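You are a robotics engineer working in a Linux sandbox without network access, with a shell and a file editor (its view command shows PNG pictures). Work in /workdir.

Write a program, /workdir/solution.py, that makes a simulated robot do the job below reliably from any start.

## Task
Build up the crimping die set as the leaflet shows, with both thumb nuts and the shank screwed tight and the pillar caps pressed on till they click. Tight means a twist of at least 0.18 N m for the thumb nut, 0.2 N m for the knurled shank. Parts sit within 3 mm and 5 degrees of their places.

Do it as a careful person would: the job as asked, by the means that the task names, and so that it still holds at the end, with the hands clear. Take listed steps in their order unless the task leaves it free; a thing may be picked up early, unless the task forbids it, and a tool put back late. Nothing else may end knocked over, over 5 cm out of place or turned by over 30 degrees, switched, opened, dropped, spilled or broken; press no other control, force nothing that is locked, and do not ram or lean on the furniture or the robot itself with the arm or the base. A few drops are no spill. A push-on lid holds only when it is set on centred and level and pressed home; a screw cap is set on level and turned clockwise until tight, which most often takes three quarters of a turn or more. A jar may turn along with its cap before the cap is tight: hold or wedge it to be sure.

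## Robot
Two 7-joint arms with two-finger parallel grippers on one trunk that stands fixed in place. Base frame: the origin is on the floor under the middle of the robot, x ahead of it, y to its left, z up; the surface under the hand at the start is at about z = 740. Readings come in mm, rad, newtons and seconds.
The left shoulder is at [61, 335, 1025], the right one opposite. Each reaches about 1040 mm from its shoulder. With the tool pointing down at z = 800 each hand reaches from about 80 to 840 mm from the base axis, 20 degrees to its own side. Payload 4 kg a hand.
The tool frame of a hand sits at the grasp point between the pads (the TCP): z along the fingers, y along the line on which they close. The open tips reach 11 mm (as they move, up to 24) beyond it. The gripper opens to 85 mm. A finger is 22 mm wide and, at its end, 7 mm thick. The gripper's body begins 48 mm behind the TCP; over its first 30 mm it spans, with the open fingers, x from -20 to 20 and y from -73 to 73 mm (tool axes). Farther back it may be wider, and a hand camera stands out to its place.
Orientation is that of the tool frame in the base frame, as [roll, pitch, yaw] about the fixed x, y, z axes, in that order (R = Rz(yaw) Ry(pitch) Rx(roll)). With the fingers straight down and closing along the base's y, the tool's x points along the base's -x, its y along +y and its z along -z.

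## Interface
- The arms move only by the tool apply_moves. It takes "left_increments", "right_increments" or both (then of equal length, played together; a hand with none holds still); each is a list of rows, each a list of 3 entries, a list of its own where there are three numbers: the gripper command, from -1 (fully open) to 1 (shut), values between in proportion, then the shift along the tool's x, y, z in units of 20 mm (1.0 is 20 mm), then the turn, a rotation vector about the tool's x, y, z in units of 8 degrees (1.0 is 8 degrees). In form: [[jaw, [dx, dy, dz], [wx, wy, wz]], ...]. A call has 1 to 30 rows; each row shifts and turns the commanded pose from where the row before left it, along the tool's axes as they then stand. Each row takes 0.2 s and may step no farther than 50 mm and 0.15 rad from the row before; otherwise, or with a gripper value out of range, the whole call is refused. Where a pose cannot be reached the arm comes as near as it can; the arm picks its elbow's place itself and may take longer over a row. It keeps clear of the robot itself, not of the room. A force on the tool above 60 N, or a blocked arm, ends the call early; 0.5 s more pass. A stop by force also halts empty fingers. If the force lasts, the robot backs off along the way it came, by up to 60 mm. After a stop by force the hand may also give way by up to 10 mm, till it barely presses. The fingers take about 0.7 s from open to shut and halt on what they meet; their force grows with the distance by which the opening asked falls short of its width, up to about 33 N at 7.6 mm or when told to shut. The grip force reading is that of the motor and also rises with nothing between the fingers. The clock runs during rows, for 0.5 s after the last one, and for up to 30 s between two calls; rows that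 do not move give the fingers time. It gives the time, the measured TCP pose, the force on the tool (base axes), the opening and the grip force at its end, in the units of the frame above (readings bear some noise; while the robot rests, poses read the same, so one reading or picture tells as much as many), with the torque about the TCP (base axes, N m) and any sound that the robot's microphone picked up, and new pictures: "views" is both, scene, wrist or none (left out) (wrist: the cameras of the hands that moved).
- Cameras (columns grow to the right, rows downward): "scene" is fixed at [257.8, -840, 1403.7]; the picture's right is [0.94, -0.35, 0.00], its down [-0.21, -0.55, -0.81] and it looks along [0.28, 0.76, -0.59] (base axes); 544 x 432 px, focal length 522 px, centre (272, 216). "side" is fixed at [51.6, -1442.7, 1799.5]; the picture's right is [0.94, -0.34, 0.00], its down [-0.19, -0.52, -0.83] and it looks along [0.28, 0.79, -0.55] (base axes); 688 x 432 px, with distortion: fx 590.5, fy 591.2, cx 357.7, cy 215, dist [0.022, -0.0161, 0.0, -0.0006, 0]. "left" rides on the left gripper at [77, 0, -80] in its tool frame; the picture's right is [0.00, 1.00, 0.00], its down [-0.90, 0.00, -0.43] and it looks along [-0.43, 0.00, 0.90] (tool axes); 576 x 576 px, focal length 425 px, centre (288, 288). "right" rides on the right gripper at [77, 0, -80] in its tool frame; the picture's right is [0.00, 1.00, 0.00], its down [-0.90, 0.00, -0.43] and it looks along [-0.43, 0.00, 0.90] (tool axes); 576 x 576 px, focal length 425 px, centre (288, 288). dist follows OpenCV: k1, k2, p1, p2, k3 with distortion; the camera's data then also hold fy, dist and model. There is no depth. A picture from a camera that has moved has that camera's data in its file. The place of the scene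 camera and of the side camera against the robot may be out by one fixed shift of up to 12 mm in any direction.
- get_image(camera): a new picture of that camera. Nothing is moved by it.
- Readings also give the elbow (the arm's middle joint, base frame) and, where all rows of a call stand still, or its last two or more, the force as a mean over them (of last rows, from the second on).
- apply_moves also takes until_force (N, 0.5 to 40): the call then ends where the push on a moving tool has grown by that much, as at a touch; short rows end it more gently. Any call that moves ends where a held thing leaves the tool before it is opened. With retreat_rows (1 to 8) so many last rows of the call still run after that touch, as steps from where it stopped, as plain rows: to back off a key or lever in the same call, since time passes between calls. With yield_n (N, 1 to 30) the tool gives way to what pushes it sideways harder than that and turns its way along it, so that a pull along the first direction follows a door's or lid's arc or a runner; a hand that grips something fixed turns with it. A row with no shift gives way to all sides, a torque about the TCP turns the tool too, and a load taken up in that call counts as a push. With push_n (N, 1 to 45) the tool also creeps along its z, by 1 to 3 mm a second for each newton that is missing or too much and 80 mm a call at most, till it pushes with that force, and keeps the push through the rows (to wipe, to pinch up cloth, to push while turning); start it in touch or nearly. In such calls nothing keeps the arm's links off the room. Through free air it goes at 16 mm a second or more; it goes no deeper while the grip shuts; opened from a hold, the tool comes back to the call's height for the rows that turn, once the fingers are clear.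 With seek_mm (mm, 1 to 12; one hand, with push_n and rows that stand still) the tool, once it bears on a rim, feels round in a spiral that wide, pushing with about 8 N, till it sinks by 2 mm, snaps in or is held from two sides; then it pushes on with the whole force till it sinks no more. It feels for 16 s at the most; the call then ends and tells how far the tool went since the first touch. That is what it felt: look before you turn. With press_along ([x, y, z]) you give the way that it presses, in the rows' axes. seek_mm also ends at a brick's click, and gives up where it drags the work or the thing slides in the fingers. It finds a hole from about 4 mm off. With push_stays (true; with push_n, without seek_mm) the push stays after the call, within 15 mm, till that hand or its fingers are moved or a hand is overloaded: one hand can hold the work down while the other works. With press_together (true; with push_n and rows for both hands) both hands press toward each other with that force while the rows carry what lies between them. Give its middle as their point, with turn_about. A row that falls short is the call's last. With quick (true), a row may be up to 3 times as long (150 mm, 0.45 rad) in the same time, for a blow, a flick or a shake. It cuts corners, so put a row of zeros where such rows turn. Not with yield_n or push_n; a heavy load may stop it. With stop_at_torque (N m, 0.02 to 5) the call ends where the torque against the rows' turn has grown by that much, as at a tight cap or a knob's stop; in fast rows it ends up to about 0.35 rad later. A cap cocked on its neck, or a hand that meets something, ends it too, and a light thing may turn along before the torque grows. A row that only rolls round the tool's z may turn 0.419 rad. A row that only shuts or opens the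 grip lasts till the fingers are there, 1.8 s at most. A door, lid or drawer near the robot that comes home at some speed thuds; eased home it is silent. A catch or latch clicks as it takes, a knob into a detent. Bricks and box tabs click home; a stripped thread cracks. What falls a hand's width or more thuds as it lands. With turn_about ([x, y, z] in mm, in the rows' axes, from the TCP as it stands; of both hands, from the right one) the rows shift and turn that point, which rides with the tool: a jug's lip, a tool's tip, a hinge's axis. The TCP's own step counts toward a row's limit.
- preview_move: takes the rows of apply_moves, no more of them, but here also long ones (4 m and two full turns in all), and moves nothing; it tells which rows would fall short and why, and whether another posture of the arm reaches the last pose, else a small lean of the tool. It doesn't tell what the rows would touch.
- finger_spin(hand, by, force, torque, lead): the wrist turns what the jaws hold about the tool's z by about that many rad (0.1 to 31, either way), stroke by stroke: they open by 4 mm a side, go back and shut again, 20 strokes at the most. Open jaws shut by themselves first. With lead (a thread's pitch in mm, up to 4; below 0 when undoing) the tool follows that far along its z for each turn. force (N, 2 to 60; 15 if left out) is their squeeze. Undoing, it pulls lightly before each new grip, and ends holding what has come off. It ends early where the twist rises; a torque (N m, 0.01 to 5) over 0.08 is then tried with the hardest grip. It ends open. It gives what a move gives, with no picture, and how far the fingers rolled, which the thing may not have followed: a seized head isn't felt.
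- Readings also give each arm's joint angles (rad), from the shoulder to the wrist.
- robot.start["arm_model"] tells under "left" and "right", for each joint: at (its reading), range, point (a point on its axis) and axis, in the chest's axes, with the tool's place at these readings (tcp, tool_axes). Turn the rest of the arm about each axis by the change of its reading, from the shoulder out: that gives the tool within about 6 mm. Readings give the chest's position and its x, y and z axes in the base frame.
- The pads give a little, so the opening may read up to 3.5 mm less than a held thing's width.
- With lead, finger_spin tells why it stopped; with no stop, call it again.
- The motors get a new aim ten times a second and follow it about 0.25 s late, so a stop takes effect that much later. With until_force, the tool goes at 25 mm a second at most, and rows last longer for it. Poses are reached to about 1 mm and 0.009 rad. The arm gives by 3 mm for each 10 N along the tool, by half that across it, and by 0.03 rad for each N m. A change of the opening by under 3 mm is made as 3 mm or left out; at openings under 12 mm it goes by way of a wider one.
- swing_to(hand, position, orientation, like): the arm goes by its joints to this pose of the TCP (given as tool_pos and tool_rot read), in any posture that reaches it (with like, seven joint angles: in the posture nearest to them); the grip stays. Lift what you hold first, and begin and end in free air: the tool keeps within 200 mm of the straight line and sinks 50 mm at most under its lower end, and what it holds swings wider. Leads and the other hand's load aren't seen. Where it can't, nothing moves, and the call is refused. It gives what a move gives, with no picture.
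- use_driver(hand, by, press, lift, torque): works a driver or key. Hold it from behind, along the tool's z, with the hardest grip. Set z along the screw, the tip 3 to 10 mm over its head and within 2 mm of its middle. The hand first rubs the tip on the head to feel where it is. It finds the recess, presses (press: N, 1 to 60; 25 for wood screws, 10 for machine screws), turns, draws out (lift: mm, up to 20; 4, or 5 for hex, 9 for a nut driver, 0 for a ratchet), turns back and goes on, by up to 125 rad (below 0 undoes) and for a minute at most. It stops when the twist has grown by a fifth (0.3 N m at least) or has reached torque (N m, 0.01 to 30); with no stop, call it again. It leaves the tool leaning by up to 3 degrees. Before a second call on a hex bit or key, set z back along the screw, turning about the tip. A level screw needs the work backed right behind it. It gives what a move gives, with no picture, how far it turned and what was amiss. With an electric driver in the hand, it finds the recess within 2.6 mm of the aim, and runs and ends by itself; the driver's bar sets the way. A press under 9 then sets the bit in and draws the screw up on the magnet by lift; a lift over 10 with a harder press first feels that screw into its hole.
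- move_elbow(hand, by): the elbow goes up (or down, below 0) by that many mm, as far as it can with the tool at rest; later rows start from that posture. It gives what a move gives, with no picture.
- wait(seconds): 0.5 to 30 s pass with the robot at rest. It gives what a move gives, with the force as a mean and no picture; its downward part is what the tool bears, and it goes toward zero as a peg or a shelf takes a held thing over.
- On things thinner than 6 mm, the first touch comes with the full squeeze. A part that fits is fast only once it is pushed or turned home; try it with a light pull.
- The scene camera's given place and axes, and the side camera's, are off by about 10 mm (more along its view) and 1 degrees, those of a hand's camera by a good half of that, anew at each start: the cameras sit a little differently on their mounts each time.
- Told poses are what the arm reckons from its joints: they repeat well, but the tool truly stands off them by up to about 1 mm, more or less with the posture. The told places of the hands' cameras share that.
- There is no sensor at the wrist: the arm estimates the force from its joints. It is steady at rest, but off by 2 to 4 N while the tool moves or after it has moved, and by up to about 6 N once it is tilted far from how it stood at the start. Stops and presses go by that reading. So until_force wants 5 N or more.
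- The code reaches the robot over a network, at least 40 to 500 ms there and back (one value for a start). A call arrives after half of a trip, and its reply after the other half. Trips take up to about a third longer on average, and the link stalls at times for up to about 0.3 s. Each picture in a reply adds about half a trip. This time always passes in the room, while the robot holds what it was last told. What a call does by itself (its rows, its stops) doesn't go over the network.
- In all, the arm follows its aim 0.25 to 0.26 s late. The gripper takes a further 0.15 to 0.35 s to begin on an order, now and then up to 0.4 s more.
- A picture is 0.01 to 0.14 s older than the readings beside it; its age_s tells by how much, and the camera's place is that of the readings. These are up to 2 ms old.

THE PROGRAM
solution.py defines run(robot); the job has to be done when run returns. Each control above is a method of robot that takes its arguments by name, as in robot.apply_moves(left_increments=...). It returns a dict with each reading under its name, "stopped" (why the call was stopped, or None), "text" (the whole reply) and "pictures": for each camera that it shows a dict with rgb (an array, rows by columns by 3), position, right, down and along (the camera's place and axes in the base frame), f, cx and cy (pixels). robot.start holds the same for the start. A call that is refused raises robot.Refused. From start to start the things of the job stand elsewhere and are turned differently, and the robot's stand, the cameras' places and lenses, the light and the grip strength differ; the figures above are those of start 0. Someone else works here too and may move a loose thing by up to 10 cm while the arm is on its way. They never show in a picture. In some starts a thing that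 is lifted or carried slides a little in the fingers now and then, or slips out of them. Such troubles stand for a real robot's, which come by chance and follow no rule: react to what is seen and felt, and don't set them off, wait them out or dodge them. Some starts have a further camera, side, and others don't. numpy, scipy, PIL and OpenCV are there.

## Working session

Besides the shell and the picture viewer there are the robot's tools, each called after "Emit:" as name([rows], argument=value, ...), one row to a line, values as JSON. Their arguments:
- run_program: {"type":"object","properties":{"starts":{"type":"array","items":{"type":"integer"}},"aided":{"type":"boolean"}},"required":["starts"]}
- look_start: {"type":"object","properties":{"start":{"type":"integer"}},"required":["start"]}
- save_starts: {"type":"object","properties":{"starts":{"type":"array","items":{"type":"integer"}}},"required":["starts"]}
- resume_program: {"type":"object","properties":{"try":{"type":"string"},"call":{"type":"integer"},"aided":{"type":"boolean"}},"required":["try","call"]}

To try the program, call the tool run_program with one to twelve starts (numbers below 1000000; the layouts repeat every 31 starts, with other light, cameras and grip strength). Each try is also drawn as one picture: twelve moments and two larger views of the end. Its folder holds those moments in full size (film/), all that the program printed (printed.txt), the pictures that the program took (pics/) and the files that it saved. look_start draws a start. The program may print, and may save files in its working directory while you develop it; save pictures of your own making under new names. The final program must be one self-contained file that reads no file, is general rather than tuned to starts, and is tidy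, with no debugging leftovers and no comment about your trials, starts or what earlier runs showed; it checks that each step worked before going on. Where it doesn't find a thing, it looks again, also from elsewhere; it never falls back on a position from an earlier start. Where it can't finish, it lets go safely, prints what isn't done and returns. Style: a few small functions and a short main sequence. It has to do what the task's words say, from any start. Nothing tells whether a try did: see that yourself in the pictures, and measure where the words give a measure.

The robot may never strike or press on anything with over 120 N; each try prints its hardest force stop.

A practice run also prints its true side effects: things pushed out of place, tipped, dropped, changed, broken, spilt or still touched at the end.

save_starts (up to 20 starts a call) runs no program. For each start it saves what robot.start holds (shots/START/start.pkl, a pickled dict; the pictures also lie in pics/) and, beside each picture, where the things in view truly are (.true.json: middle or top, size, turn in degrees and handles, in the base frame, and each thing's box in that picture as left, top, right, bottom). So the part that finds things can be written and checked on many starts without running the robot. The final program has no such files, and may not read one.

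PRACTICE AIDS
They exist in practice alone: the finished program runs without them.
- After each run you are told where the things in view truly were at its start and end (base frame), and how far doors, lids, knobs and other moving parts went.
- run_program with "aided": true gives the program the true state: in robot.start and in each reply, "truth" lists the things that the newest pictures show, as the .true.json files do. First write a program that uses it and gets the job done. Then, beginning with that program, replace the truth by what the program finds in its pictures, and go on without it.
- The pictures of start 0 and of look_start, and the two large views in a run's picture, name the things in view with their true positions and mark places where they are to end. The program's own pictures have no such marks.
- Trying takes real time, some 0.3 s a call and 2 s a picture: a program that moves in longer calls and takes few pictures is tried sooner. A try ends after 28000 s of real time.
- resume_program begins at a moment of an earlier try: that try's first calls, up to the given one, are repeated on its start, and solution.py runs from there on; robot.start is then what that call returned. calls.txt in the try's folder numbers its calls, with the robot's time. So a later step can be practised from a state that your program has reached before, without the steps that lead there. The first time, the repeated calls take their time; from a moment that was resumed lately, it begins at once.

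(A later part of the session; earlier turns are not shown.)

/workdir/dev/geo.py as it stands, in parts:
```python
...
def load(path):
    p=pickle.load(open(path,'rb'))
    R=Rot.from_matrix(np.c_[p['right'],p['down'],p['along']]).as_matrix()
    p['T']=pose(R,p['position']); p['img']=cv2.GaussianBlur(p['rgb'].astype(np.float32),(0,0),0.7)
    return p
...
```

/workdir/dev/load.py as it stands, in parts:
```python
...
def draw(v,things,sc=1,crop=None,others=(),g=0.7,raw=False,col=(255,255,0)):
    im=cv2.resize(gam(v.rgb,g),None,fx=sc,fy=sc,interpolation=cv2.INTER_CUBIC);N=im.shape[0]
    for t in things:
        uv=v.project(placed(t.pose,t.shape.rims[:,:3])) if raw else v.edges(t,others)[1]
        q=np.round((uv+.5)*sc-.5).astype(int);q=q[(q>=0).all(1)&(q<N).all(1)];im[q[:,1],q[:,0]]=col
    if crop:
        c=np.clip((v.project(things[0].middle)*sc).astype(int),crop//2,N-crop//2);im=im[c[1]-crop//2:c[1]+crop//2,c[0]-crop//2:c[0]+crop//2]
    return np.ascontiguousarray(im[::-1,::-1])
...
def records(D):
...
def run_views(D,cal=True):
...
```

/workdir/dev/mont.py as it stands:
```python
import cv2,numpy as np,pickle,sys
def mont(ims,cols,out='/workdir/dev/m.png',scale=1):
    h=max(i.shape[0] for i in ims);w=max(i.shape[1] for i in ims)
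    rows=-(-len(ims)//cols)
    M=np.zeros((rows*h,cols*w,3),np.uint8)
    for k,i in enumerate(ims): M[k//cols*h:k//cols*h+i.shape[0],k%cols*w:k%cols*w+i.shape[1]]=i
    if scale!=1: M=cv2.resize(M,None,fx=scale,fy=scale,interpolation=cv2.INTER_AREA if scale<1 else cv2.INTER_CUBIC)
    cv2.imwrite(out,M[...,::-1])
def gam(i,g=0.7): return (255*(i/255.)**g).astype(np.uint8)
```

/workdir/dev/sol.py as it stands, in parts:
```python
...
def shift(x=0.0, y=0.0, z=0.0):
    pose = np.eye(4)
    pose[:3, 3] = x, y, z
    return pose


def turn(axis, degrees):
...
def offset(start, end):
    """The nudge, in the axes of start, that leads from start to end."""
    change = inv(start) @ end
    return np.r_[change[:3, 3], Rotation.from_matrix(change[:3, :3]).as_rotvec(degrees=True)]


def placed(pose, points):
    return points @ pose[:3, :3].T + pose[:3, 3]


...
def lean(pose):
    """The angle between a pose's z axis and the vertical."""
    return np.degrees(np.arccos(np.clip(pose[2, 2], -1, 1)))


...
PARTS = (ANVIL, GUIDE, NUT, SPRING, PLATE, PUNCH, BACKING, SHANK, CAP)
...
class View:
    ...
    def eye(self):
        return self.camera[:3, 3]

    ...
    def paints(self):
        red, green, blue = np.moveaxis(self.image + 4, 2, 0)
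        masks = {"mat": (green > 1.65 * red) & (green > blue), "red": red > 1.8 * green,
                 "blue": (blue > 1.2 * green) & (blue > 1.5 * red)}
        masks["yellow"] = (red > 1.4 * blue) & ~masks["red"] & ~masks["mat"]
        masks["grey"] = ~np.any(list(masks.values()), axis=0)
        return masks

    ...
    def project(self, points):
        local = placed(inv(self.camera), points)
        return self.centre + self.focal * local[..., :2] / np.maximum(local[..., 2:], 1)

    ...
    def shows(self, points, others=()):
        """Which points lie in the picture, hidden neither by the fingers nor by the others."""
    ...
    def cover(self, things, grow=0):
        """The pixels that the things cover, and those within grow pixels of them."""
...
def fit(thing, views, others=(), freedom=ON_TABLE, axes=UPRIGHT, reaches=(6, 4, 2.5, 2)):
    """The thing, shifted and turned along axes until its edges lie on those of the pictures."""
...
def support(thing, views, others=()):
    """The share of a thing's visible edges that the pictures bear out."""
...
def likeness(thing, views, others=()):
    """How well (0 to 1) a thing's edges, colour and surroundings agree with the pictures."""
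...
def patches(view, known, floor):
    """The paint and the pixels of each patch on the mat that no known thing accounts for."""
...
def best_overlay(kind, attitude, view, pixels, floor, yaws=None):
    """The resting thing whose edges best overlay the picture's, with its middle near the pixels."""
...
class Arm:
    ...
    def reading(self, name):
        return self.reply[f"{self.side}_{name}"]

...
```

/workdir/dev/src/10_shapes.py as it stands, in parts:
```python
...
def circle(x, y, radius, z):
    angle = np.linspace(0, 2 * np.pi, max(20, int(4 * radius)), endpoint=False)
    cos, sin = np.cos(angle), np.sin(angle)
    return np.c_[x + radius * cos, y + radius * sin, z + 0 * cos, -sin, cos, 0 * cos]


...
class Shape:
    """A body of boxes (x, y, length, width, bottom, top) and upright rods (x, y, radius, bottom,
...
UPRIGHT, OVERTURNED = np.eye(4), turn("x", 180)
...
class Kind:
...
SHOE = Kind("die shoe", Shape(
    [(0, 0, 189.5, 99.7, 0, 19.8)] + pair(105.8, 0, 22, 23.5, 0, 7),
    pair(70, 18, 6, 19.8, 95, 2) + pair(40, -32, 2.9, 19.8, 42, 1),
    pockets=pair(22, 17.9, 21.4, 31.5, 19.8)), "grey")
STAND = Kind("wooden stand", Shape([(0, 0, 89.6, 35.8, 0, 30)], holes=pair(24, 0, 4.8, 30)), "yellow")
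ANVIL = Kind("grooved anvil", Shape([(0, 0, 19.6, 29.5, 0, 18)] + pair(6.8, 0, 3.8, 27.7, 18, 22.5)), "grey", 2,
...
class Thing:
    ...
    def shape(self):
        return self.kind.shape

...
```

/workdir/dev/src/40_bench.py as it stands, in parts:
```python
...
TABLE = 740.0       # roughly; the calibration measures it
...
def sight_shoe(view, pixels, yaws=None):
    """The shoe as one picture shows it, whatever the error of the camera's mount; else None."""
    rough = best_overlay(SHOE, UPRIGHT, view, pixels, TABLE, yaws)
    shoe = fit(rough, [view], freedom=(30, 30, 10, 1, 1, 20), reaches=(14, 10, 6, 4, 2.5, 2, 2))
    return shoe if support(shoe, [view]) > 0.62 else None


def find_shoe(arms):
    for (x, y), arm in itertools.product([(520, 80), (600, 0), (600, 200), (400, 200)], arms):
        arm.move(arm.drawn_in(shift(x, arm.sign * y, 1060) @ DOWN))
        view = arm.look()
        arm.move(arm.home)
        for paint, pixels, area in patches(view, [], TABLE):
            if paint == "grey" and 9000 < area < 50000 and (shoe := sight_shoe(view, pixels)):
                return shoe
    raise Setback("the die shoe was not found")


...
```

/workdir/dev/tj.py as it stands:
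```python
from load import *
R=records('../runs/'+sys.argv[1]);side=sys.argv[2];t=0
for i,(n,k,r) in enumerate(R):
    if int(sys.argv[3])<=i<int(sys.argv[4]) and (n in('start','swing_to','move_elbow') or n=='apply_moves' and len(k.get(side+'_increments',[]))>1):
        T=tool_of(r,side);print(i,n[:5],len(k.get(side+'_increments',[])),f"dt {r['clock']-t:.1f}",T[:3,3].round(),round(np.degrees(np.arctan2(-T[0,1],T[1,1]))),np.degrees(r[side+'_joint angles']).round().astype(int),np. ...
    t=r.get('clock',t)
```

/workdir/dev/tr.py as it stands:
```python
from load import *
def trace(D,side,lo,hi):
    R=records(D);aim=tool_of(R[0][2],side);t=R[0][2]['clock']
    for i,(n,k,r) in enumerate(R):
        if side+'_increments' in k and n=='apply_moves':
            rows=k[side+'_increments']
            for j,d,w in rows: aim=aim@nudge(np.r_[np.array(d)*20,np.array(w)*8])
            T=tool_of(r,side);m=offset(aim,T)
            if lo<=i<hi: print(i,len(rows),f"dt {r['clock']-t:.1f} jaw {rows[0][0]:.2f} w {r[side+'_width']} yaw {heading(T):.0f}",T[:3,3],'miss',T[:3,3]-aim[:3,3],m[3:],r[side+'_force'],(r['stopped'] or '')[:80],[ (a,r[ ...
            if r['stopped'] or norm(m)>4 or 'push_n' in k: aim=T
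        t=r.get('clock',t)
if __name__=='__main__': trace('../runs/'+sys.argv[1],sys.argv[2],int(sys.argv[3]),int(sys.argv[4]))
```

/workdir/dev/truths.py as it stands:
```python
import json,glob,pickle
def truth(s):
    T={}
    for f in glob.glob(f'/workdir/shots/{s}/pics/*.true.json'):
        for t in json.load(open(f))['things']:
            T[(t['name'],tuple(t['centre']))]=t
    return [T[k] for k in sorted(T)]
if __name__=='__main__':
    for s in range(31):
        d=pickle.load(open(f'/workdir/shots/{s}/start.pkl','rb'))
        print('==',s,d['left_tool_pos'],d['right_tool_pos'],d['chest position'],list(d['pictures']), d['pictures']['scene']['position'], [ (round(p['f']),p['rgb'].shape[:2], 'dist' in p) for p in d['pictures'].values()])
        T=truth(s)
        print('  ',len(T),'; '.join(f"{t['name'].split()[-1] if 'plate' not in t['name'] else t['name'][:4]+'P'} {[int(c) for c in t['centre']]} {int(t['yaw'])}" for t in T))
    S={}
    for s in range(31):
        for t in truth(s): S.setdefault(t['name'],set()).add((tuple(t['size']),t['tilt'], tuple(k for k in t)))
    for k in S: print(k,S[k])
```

View /workdir/dev/m.png

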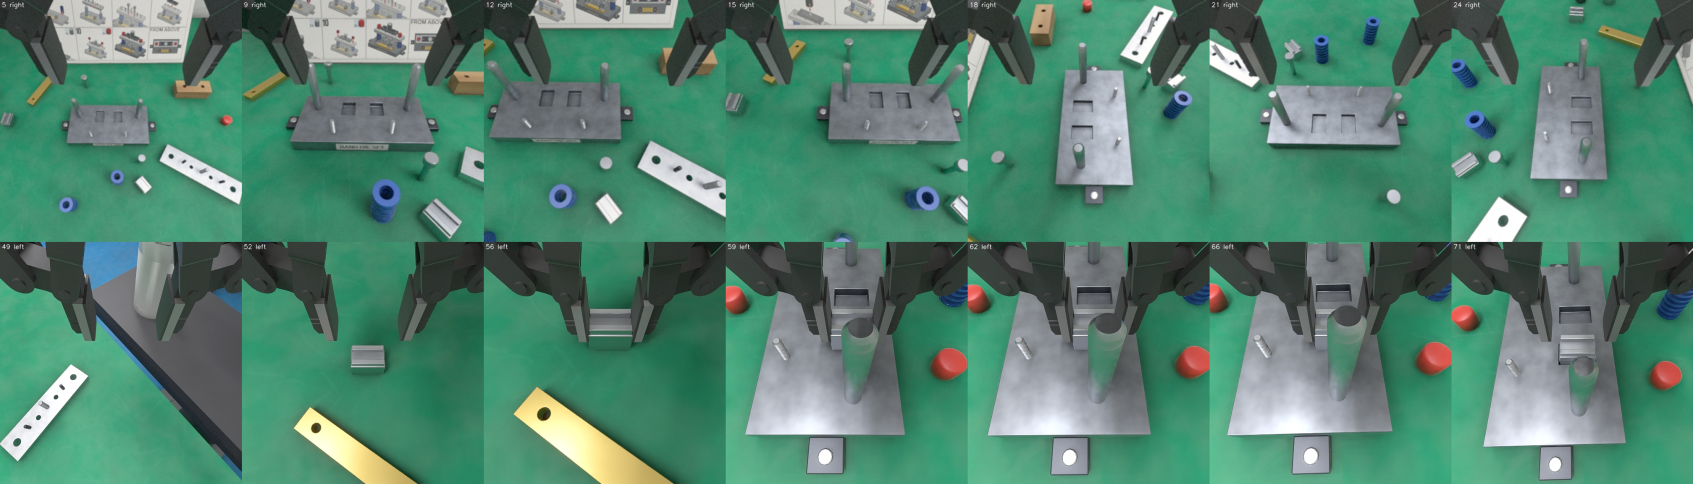

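```bash
cd /workdir/dev; sed -i "s/if r\['stopped'\] or norm(m)>4 or/if r['stopped'] or (norm(m)>3 and len(rows)>7 and len(k)==1) or/" tr.py; python3 tr.py 014_start4 right 476 487 | cut -c1-170; python3 tj.py 014_start4 right 455 483; python3 tj.py 014_start4 left 400 490; python3 - <<'E'
from load import *
R=records('../runs/014_start4')
print(np.array([[*np.array(d)*20,*np.array(w)*8] for j,d,w in R[482][1]['right_increments']]))
print(R[482][2]['text'][-300:], R[482][2]['left_tool_pos'],R[482][2]['left_elbow'])
E
```

```text
482 17 dt 5.3 jaw 0.32 w 29.0 yaw 44 [ 561.6 -185.6  854.2] miss [-0.82 -0.62 -1.4 ] [0.03 0.   0.1 ] [1.6, 1.6, 1.7]  [('truth', [{'name': 'brass strip guide', 'centre':
483 1 dt 1.2 jaw 0.32 w 29.0 yaw 44 [ 561.6 -185.5  854.8] miss [-0.82 -0.52 -0.8 ] [ 0.03 -0.   -0.01] [1.2, 1.4, 1.7]  [('truth', [{'name': 'brass strip guide', 'centre
485 10 dt 5.3 jaw 0.32 w 29.0 yaw 54 [ 610.8 -123.4  802.1] miss [-1.36 -0.51 -1.06] [0.05 0.   0.01] [1.8, 1.6, 0.0]  [('truth', [{'name': 'brass strip guide', 'centre':
486 1 dt 1.6 jaw 1.00 w 14.9 yaw 54 [ 610.8 -123.4  802.5] miss [-1.36 -0.51 -0.66] [0.05 0.12 0.01] [1.7, 1.6, 0.4]  [('truth', [{'name': 'brass strip guide', 'centre': 
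482 apply 17 dt 5.3 [ 562. -186.  854.] -136 [ 32  43  28  85 -23  61  46] [ 309. -183. 1331.] [4.363, -3.316] 
402 apply 14 dt 4.3 [635. 122. 890.] 119 [23 48  7 61 -6 71 44] [ 353.  212. 1303.] [2.618, -4.189] 
409 apply 30 dt 7.0 [634. 122. 827.] 119 [24 52  8 66 -7 63 45] [ 367.  201. 1282.] [2.793, -4.363] 
410 apply 11 dt 3.1 [634. 122. 809.] 119 [23 54  8 67 -7 61 45] [ 373.  200. 1274.] [2.793, -4.363] 
414 apply 4 dt 1.7 [634. 122. 836.] 119 [23 52  8 65 -7 63 45] [ 365.  204. 1286.] [2.793, -4.363] 
417 apply 14 dt 4.6 [525. 324. 829.] 122 [  6  36   8 100  -6  44  63] [ 307.  310. 1365.] [2.967, -5.061] 
420 apply 5 dt 3.2 [524. 325. 789.] 122 [  5  40   7 102  -7  38  64] [ 330.  311. 1347.] [2.967, -5.061] 
424 apply 20 dt 5.6 [635. -20. 891.] 119 [34 59  8 39 -7 83 32] [ 363.  135. 1242.] [2.618, -3.84] 
431 apply 30 dt 6.9 [634. -18. 827.] 119 [34 61  8 45 -7 74 32] [ 371.  129. 1225.] [2.793, -3.84] 
432 apply 11 dt 3.1 [634. -19. 809.] 119 [34 63  7 46 -7 72 32] [ 374.  127. 1218.] [2.793, -3.84] 
436 apply 4 dt 1.7 [634. -18. 836.] 119 [34 61  7 44 -6 75 32] [ 370.  130. 1228.] [2.793, -3.84] 
439 apply 11 dt 3.9 [740. -30. 807.] 115 [ 22  67  -2  39 -13  59  48] [ 422.  190. 1188.] [2.443, -4.189] 
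442 apply 5 dt 3.3 [739. -30. 766.] 114 [ 22  70  -3  41 -13  55  50] [ 429.  189. 1169.] [2.443, -4.189] 
446 apply 12 dt 3.9 [635.  54. 867.] 90 [ 11  50 -11  67 -12  58  79] [ 377.  274. 1296.] [2.269, -4.887] 
453 apply 19 dt 5.1 [635.  55. 832.] 90 [ 11  53 -12  69 -12  54  80] [ 389.  274. 1281.] [2.269, -4.887] stopped in row 19 (left hand): the force on the tool changed by as muc
457 apply 4 dt 1.7 [634.  55. 861.] 90 [ 11  50 -12  68 -12  57  79] [ 378.  275. 1294.] [2.269, -4.887] 
460 apply 12 dt 4.4 [561. -90. 842.] 118 [42 58  5 51 -4 72 24] [ 329.   97. 1250.] [2.967, -3.84] 
463 apply 4 dt 3.1 [560. -88. 801.] 118 [41 60  5 54 -4 67 25] [ 336.   93. 1235.] [2.967, -3.84] 
467 apply 16 dt 4.7 [635.  72. 887.] 120 [26 52  5 55 -4 74 38] [ 359.  188. 1285.] [2.793, -4.189] 
474 apply 22 dt 5.3 [635.  72. 845.] 120 [27 55  5 56 -4 71 37] [ 371.  180. 1265.] [2.793, -4.189] 
478 apply 4 dt 1.8 [634.  72. 872.] 120 [27 54  5 54 -3 75 37] [ 366.  183. 1274.] [2.793, -4.014] 
481 apply 18 dt 5.3 [ 380.  390. 1062.] 90 [ -6   3   5 101   0  76 101] [  79.  337. 1445.] [1.222, -4.712] 
[[ 0.    0.    0.   -0.    0.   -0.  ]
 [20.5  17.9  12.6   0.    0.    2.77]
 [21.3  16.8  12.6   0.    0.    2.77]
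 [22.1  15.8  12.6   0.    0.    2.77]
 [22.8  14.7  12.6   0.    0.    2.77]
 [23.5  13.6  12.7   0.    0.    2.77]
 [24.1  12.4  12.6   0.    0.    2.77]
 [24.8  11.3  12.6   0.    0.    2.76]
 [25.2  10.   12.6   0.    0.    2.77]
 [25.7   8.8  12.6   0.    0.    2.77]
 [26.1   7.6  12.6   0.    0.    2.77]
 [26.4   6.3  12.6   0.    0.    2.77]
 [26.7   5.   12.6   0.    0.    2.77]
 [26.9   3.8  12.7   0.    0.    2.77]
 [-0.   -0.   18.    0.    0.   -0.  ]
 [-0.   -0.   18.1   0.    0.   -0.  ]
 [-0.   -0.   18.1   0.    0.   -0.  ]]
 29.0
right_grip_force: 0.0
right_joint angles: [0.555, 0.749, 0.497, 1.477, -0.396, 1.059, 0.806]
right_elbow: [308.9, -183.0, 1331.0]
right joints allow a turn about the tool's z of: [4.363, -3.316]
chest position: [0.1, -0.1, 1024.7]
chest axes: [[1.0, 0.0, 0.0], [0.0, 1.0, 0.0], [0.0, 0.0, 1.0]] [380.6, 389.2, 1061.4] [80.0, 337.1, 1445.2]
```

```bash
cd /workdir/dev; cat > ts.py <<'E'
from load import *
for D in sorted(glob.glob('../runs/'+sys.argv[1])):
    R=records(D);last={};t=0
    for i,(n,k,r) in enumerate(R):
        for s in('left','right'):
            if n=='apply_moves' and s+'_increments' in k and 'left the tool' in (r['stopped'] or '') and r.get('heard')!='snap':
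                a=np.array(last[s]);print(D[8:],i,s,'from',a.round(),'by',(r[s+'_tool_pos']-a).round(),f"dt {r['clock']-t:.1f}",r['stopped'][11:17],'of',len(k[s+'_increments']),'w',lw[s],'->',r[s+'_width'],r.get('heard',''))
        if 'clock' in r: t=r['clock'];last={s:r[s+'_tool_pos'] for s in('left','right')};lw={s:r[s+'_width'] for s in('left','right')}
E
python3 ts.py '014_*'; grep -h ' held \[' ../runs/014_start[1234]/log.txt | tr -d '[]' | awk '{if ($2*$2+$3*$3+$4*$4>3 || $6*$6>6 || $8<0.45) print}' | cut -c1-60
```

```text
014_start1 527 right from [ 564. -224.  766.] by [ 0.  0. 69.] dt 1.5 row 4  of 18 w 30.1 -> 0.0 
014_start3 54 left from [554. 302. 772.] by [  47. -104.  111.] dt 3.1 row 11 of 18 w 30.0 -> 0.0 thud
014_start3 305 right from [ 750. -156.  804.] by [-26.  63. 126.] dt 2.7 row 10 of 20 w 14.8 -> 0.0 thud
014_start6 133 right from [ 385. -258.  765.] by [  6.   6. 110.] dt 2.1 row 7  of 19 w 44.1 -> 24.7 
```

```bash
cd /workdir/dev; python3 - <<'E'
s=open('src/10_shapes.py').read()
s=s.replace('''STAND = Kind(''','''BOARD = Kind("leaflet", Shape([(149, 0, 298, 420, -3, 0)]), "grey")
FOOT = Kind("foot of the leaflet", Shape([(97, 0, 194, 420, 0, 2)]), "grey")
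STAND = Kind(''')
open('src/10_shapes.py','w').write(s)
s=open('src/40_bench.py').read()
a=s.index('    rough = best_overlay');b=s.index('def find_shoe')
s=s[:a]+'''    for depth_error in (0, -12, 12):
        rough = best_overlay(SHOE, UPRIGHT, view, pixels, TABLE + depth_error, yaws)
        shoe = fit(rough, [view], freedom=(30, 30, 10, 1, 1, 20), reaches=(14, 10, 6, 4, 2.5, 2, 2))
        if support(shoe, [view]) > 0.62:
            return shoe
    return None


'''+s[b:]
open('src/40_bench.py','w').write(s)
E
git mv 2>/dev/null; mv src/40_bench.py src/40_calib.py; cat > src/50_bench.py <<'E'
# ---------------------------------------------------------------- the bench

def find_leaflet(views, floor, cell=3):
    """The leaflet's board and foot, from where its long lower edge ends the view of the mat."""
    spots = np.stack(np.mgrid[600:1200:cell, -800:800:cell, floor:floor + 1], -1)[:, :, 0]
    mat, hidden = np.zeros((2, *spots.shape[:2]), bool)
    for view in views:
        pixels = np.float32(view.project(spots))
        for ground, mask in ((mat, view.paints["mat"]), (hidden, ~view.paints["mat"])):
            ground |= cv2.remap(np.uint8(mask & ~view.cover([view.fingers], 12)), pixels, None, cv2.INTER_NEAREST) > 0
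    around = np.stack(np.mgrid[-240:241:cell, -240:241:cell, :1], -1)[:, :, 0]
    matches = []
    for yaw in range(-30, 31, 2):
        x, y, _ = np.moveaxis(placed(turn("z", -yaw), around), 2, 0)
        pattern = np.where((x > 0) & (abs(y) < 210), -1, 1) * ((abs(x) < 25) & (abs(y) < 235))
        score = cv2.filter2D(np.where(mat, 1.0, -1.0 * hidden), -1, pattern / np.count_nonzero(pattern))
        matches.append((score.max(), shift(*spots.reshape(-1, 3)[score.argmax()]) @ turn("z", yaw)))
    score, pose = max(matches, key=lambda match: match[0])
    return [Thing(FOOT, pose), Thing(BOARD, pose @ turn("y", -63))] if score > 0.5 else []


E
cat > t5.py <<'E'
from load import *
from truths import truth
ims=[]
for s in (23,2,3,7,9,13,16,19,25,26,29,18):
    D=f'../runs/007_start{s}';V=run_views(D);shoe=Thing(SHOE,pickle.load(open(D+'/cal.pkl','rb'))['left'][1])
    t=time.time();L=find_leaflet(V,shoe.pose[2,3]);print(s,offset(np.eye(4),L[0].pose)[[0,1,5]],round(time.time()-t,1))
    v=max(V,key=lambda v:v.cover(L).sum());ims.append(draw(v,[],col=(255,0,0)));
    for t in L:
        for p in v.project(placed(t.pose,t.shape.rims[:,:3])): cv2.circle(ims[-1],(int(575-np.clip(p[0],-99,999)),int(575-np.clip(p[1],-99,999))),2,(255,0,0),-1)
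mont(ims,6,'m.png',0.45)
E
python3 t5.py
```

```text
23 [879. -92.   2.] 0.4
2 [831. -47.   2.] 0.3
3 [816. 106.   0.] 0.3
7 [807. -83.  -2.] 0.3
9 [ 825. -113.    4.] 0.3
13 [843.  91.   2.] 0.4
16 [855.  37.   0.] 0.3
19 [ 801. -197.   10.] 0.3
25 [813. 202.   6.] 0.4
26 [885.  37.   0.] 0.3
29 [ 831. -203.    0.] 0.3
18 [906. -47. -10.] 0.4
```

View /workdir/dev/m.png

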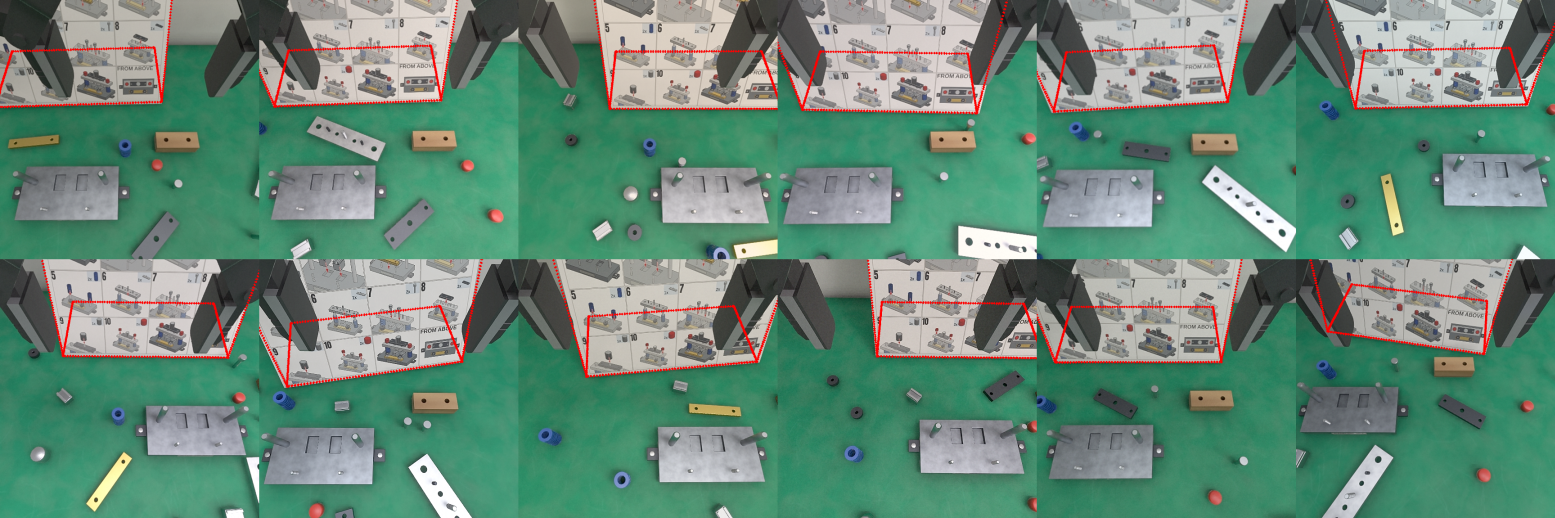

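```bash
cd /workdir/dev; cat >> src/50_bench.py <<'E'
def best_views(thing, views, others, count=4):
    """The nearest few of the views that show most of a thing."""
    points = placed(thing.pose, thing.shape.points[::5])
    near = sorted(views, key=lambda view: norm(view.eye - thing.middle))
    return list(itertools.islice((view for view in near if view.shows(points, others).mean() > 0.6), count))


def readings(view, patch, views, known, floor):
    """Every way of explaining a patch by a thing at rest, each with its likeness, the best first."""
    paint, pixels, area = patch
    found = []
    for kind in (STAND, *PARTS):
        a, b, c = np.sort(np.ptp(kind.shape.points, axis=0))
        if kind.paint != paint or not 0.12 * b * c < area < 20000:
            continue
        for attitude in (UPRIGHT, *kind.tumbles):
            thing = best_overlay(kind, attitude, view, pixels, floor)
            witnesses = best_views(thing, views, known)
            if len(witnesses) >= 2:
                thing = fit(fit(thing, [view], known, reaches=(3, 2)), witnesses, known)
                found.append((likeness(thing, witnesses, known), thing))
    return sorted(found, key=lambda reading: -reading[0])


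E
cat > t6.py <<'E'
from load import *
from truths import truth
for s in map(int,sys.argv[1:]):
    D=f'../runs/007_start{s}';V=run_views(D);shoe=Thing(SHOE,pickle.load(open(D+'/cal.pkl','rb'))['left'][1]);floor=shoe.pose[2,3]
    V=[v for v in V if v.tool[2,3]>1040]
    t0=time.time();known=[shoe]+find_leaflet(V,floor);T=truth(s);out=[];rej=[]
    for v in V:
        for p in patches(v,known,floor):
            r=readings(v,p,V,known,floor)
            if not r: continue
            l,t=r[0]
            m=[x for x in T if x['name']==t.kind.name and norm(t.middle-x['centre'])<5 and lean(t.pose)<5]
            if l>0.5:
                known.append(t)
                if m: T.remove(m[0])
                out.append(f"{'' if m or t.kind is STAND else 'WRONG '+str(round(lean(t.pose)))}{t.kind.name.split()[-1][:3]} {l*100:.0f}/{r[1][0]*100 if len(r)>1 else 0:.0f}")
            else: rej.append(f"{'TRUE ' if m else ''}{t.kind.name.split()[-1][:3]} {l*100:.0f}")
    print(s,round(time.time()-t0),'s',', '.join(out),'| rej',', '.join(rej),'| missing',[(x['name'],x['centre']) for x in T])
E
python3 t6.py 23 2 3 7 9 13 > a.txt & python3 t6.py 16 19 25 26 29 18 > b.txt; wait; cat a.txt b.txt
```

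```text
23 23 s cap 76/69, spr 72/35, gui 69/36, anv 68/49, nut 84/42, pla 85/29, anv 67/56, pun 68/25, nut 76/41, sta 83/6, pun 77/8, pla 73/23, cap 71/61, spr 80/33, sha 62/60 | rej  | missing []
2 41 s cap 83/68, cap 80/70, sta 87/16, WRONG 0gui 52/28, anv 73/55, pun 77/24, nut 85/40, anv 67/50, pla 90/37, nut 82/39, pla 73/20, pun 69/16, spr 82/19, spr 82/15, sha 68/63 | rej nut 3, sha 22, anv 10, pun 21 | missing [('brass strip guide', [869.0, 274.0, 745.0])]
3 35 s cap 82/71, cap 80/64, spr 85/19, spr 81/15, gui 86/32, sta 85/19, pla 91/37, pun 66/22, pun 76/26, pla 80/29, nut 84/32, sha 74/65, anv 71/53, nut 84/41, anv 77/51 | rej pla 34 | missing []
7 37 s cap 81/71, cap 81/71, spr 85/28, spr 86/36, sta 91/23, anv 72/57, sha 62/55, pla 87/35, nut 83/41, pla 79/23, pun 67/15, pun 72/21, gui 81/33, nut 86/40, anv 78/76 | rej pun 15, pla 16, pla 16 | missing []
9 24 s spr 83/13, spr 80/35, gui 86/29, sta 80/20, anv 77/53, pun 68/24, pla 70/24, anv 74/59, pla 81/29, pun 61/12, cap 75/65, cap 73/65, nut 86/52, sha 75/62, nut 86/40 | rej  | missing [('crimping die set leaflet', [917.0, -104.0, 873.0])]
13 36 s cap 82/63, cap 80/72, gui 91/25, sta 90/25, pla 87/30, anv 77/67, pla 91/32, pun 76/11, pun 75/14, nut 87/36, spr 86/42, sha 74/63, anv 79/54, nut 86/37 | rej  | missing [('blue die spring', [427.0, 380.0, 762.0])]
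16 28 s cap 79/63, spr 89/27, gui 86/24, pla 77/25, nut 86/41, anv 73/55, pun 69/18, anv 78/64, cap 80/68, sta 88/23, pla 88/31, pun 68/27, spr 89/28, sha 71/65, nut 86/53 | rej sta 17, anv 30 | missing []
19 23 s cap 69/61, spr 57/34, sta 87/5, pla 77/35, nut 73/41, pla 89/27, anv 60/51, pun 66/8, pun 69/14, anv 69/63, nut 69/43, cap 84/68, spr 80/25, gui 83/23 | rej  | missing [('crimping die set leaflet', [892.0, -179.0, 873.0]), ('knurled shank', [409.0, 315.0, 756.0])]
25 34 s cap 78/70, cap 76/69, gui 76/35, sta 85/14, pla 78/23, anv 77/57, pla 92/33, pun 71/15, anv 71/48, pun 76/27, spr 84/26, nut 84/39, spr 87/40, nut 87/41, sha 71/64 | rej  | missing []
26 29 s cap 79/67, cap 80/68, sta 87/24, pla 79/24, pun 62/27, anv 70/63, pla 81/43, spr 88/32, sha 70/59, anv 80/62, pun 70/12, nut 87/41, spr 90/24, nut 88/50 | rej  | missing [('brass strip guide', [416.0, 483.0, 745.0])]
29 36 s cap 72/63, cap 80/68, spr 75/33, gui 86/25, sta 89/16, anv 73/54, nut 80/40, pla 84/43, anv 66/40, nut 76/52, pun 73/13, pun 68/11, sha 61/59 | rej pun 24, sha 22 | missing [('blue die spring', [471.0, 174.0, 762.0]), ('punch plate', [478.0, -548.0, 763.0])]
18 37 s cap 84/70, cap 82/72, sta 93/13, pla 82/22, anv 73/66, nut 82/35, pla 92/31, sha 70/66, pun 75/35, spr 81/18, pun 71/11, spr 86/39, gui 77/24, nut 79/36, anv 72/66 | rej spr 24, pun 40, anv 0 | missing []
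```

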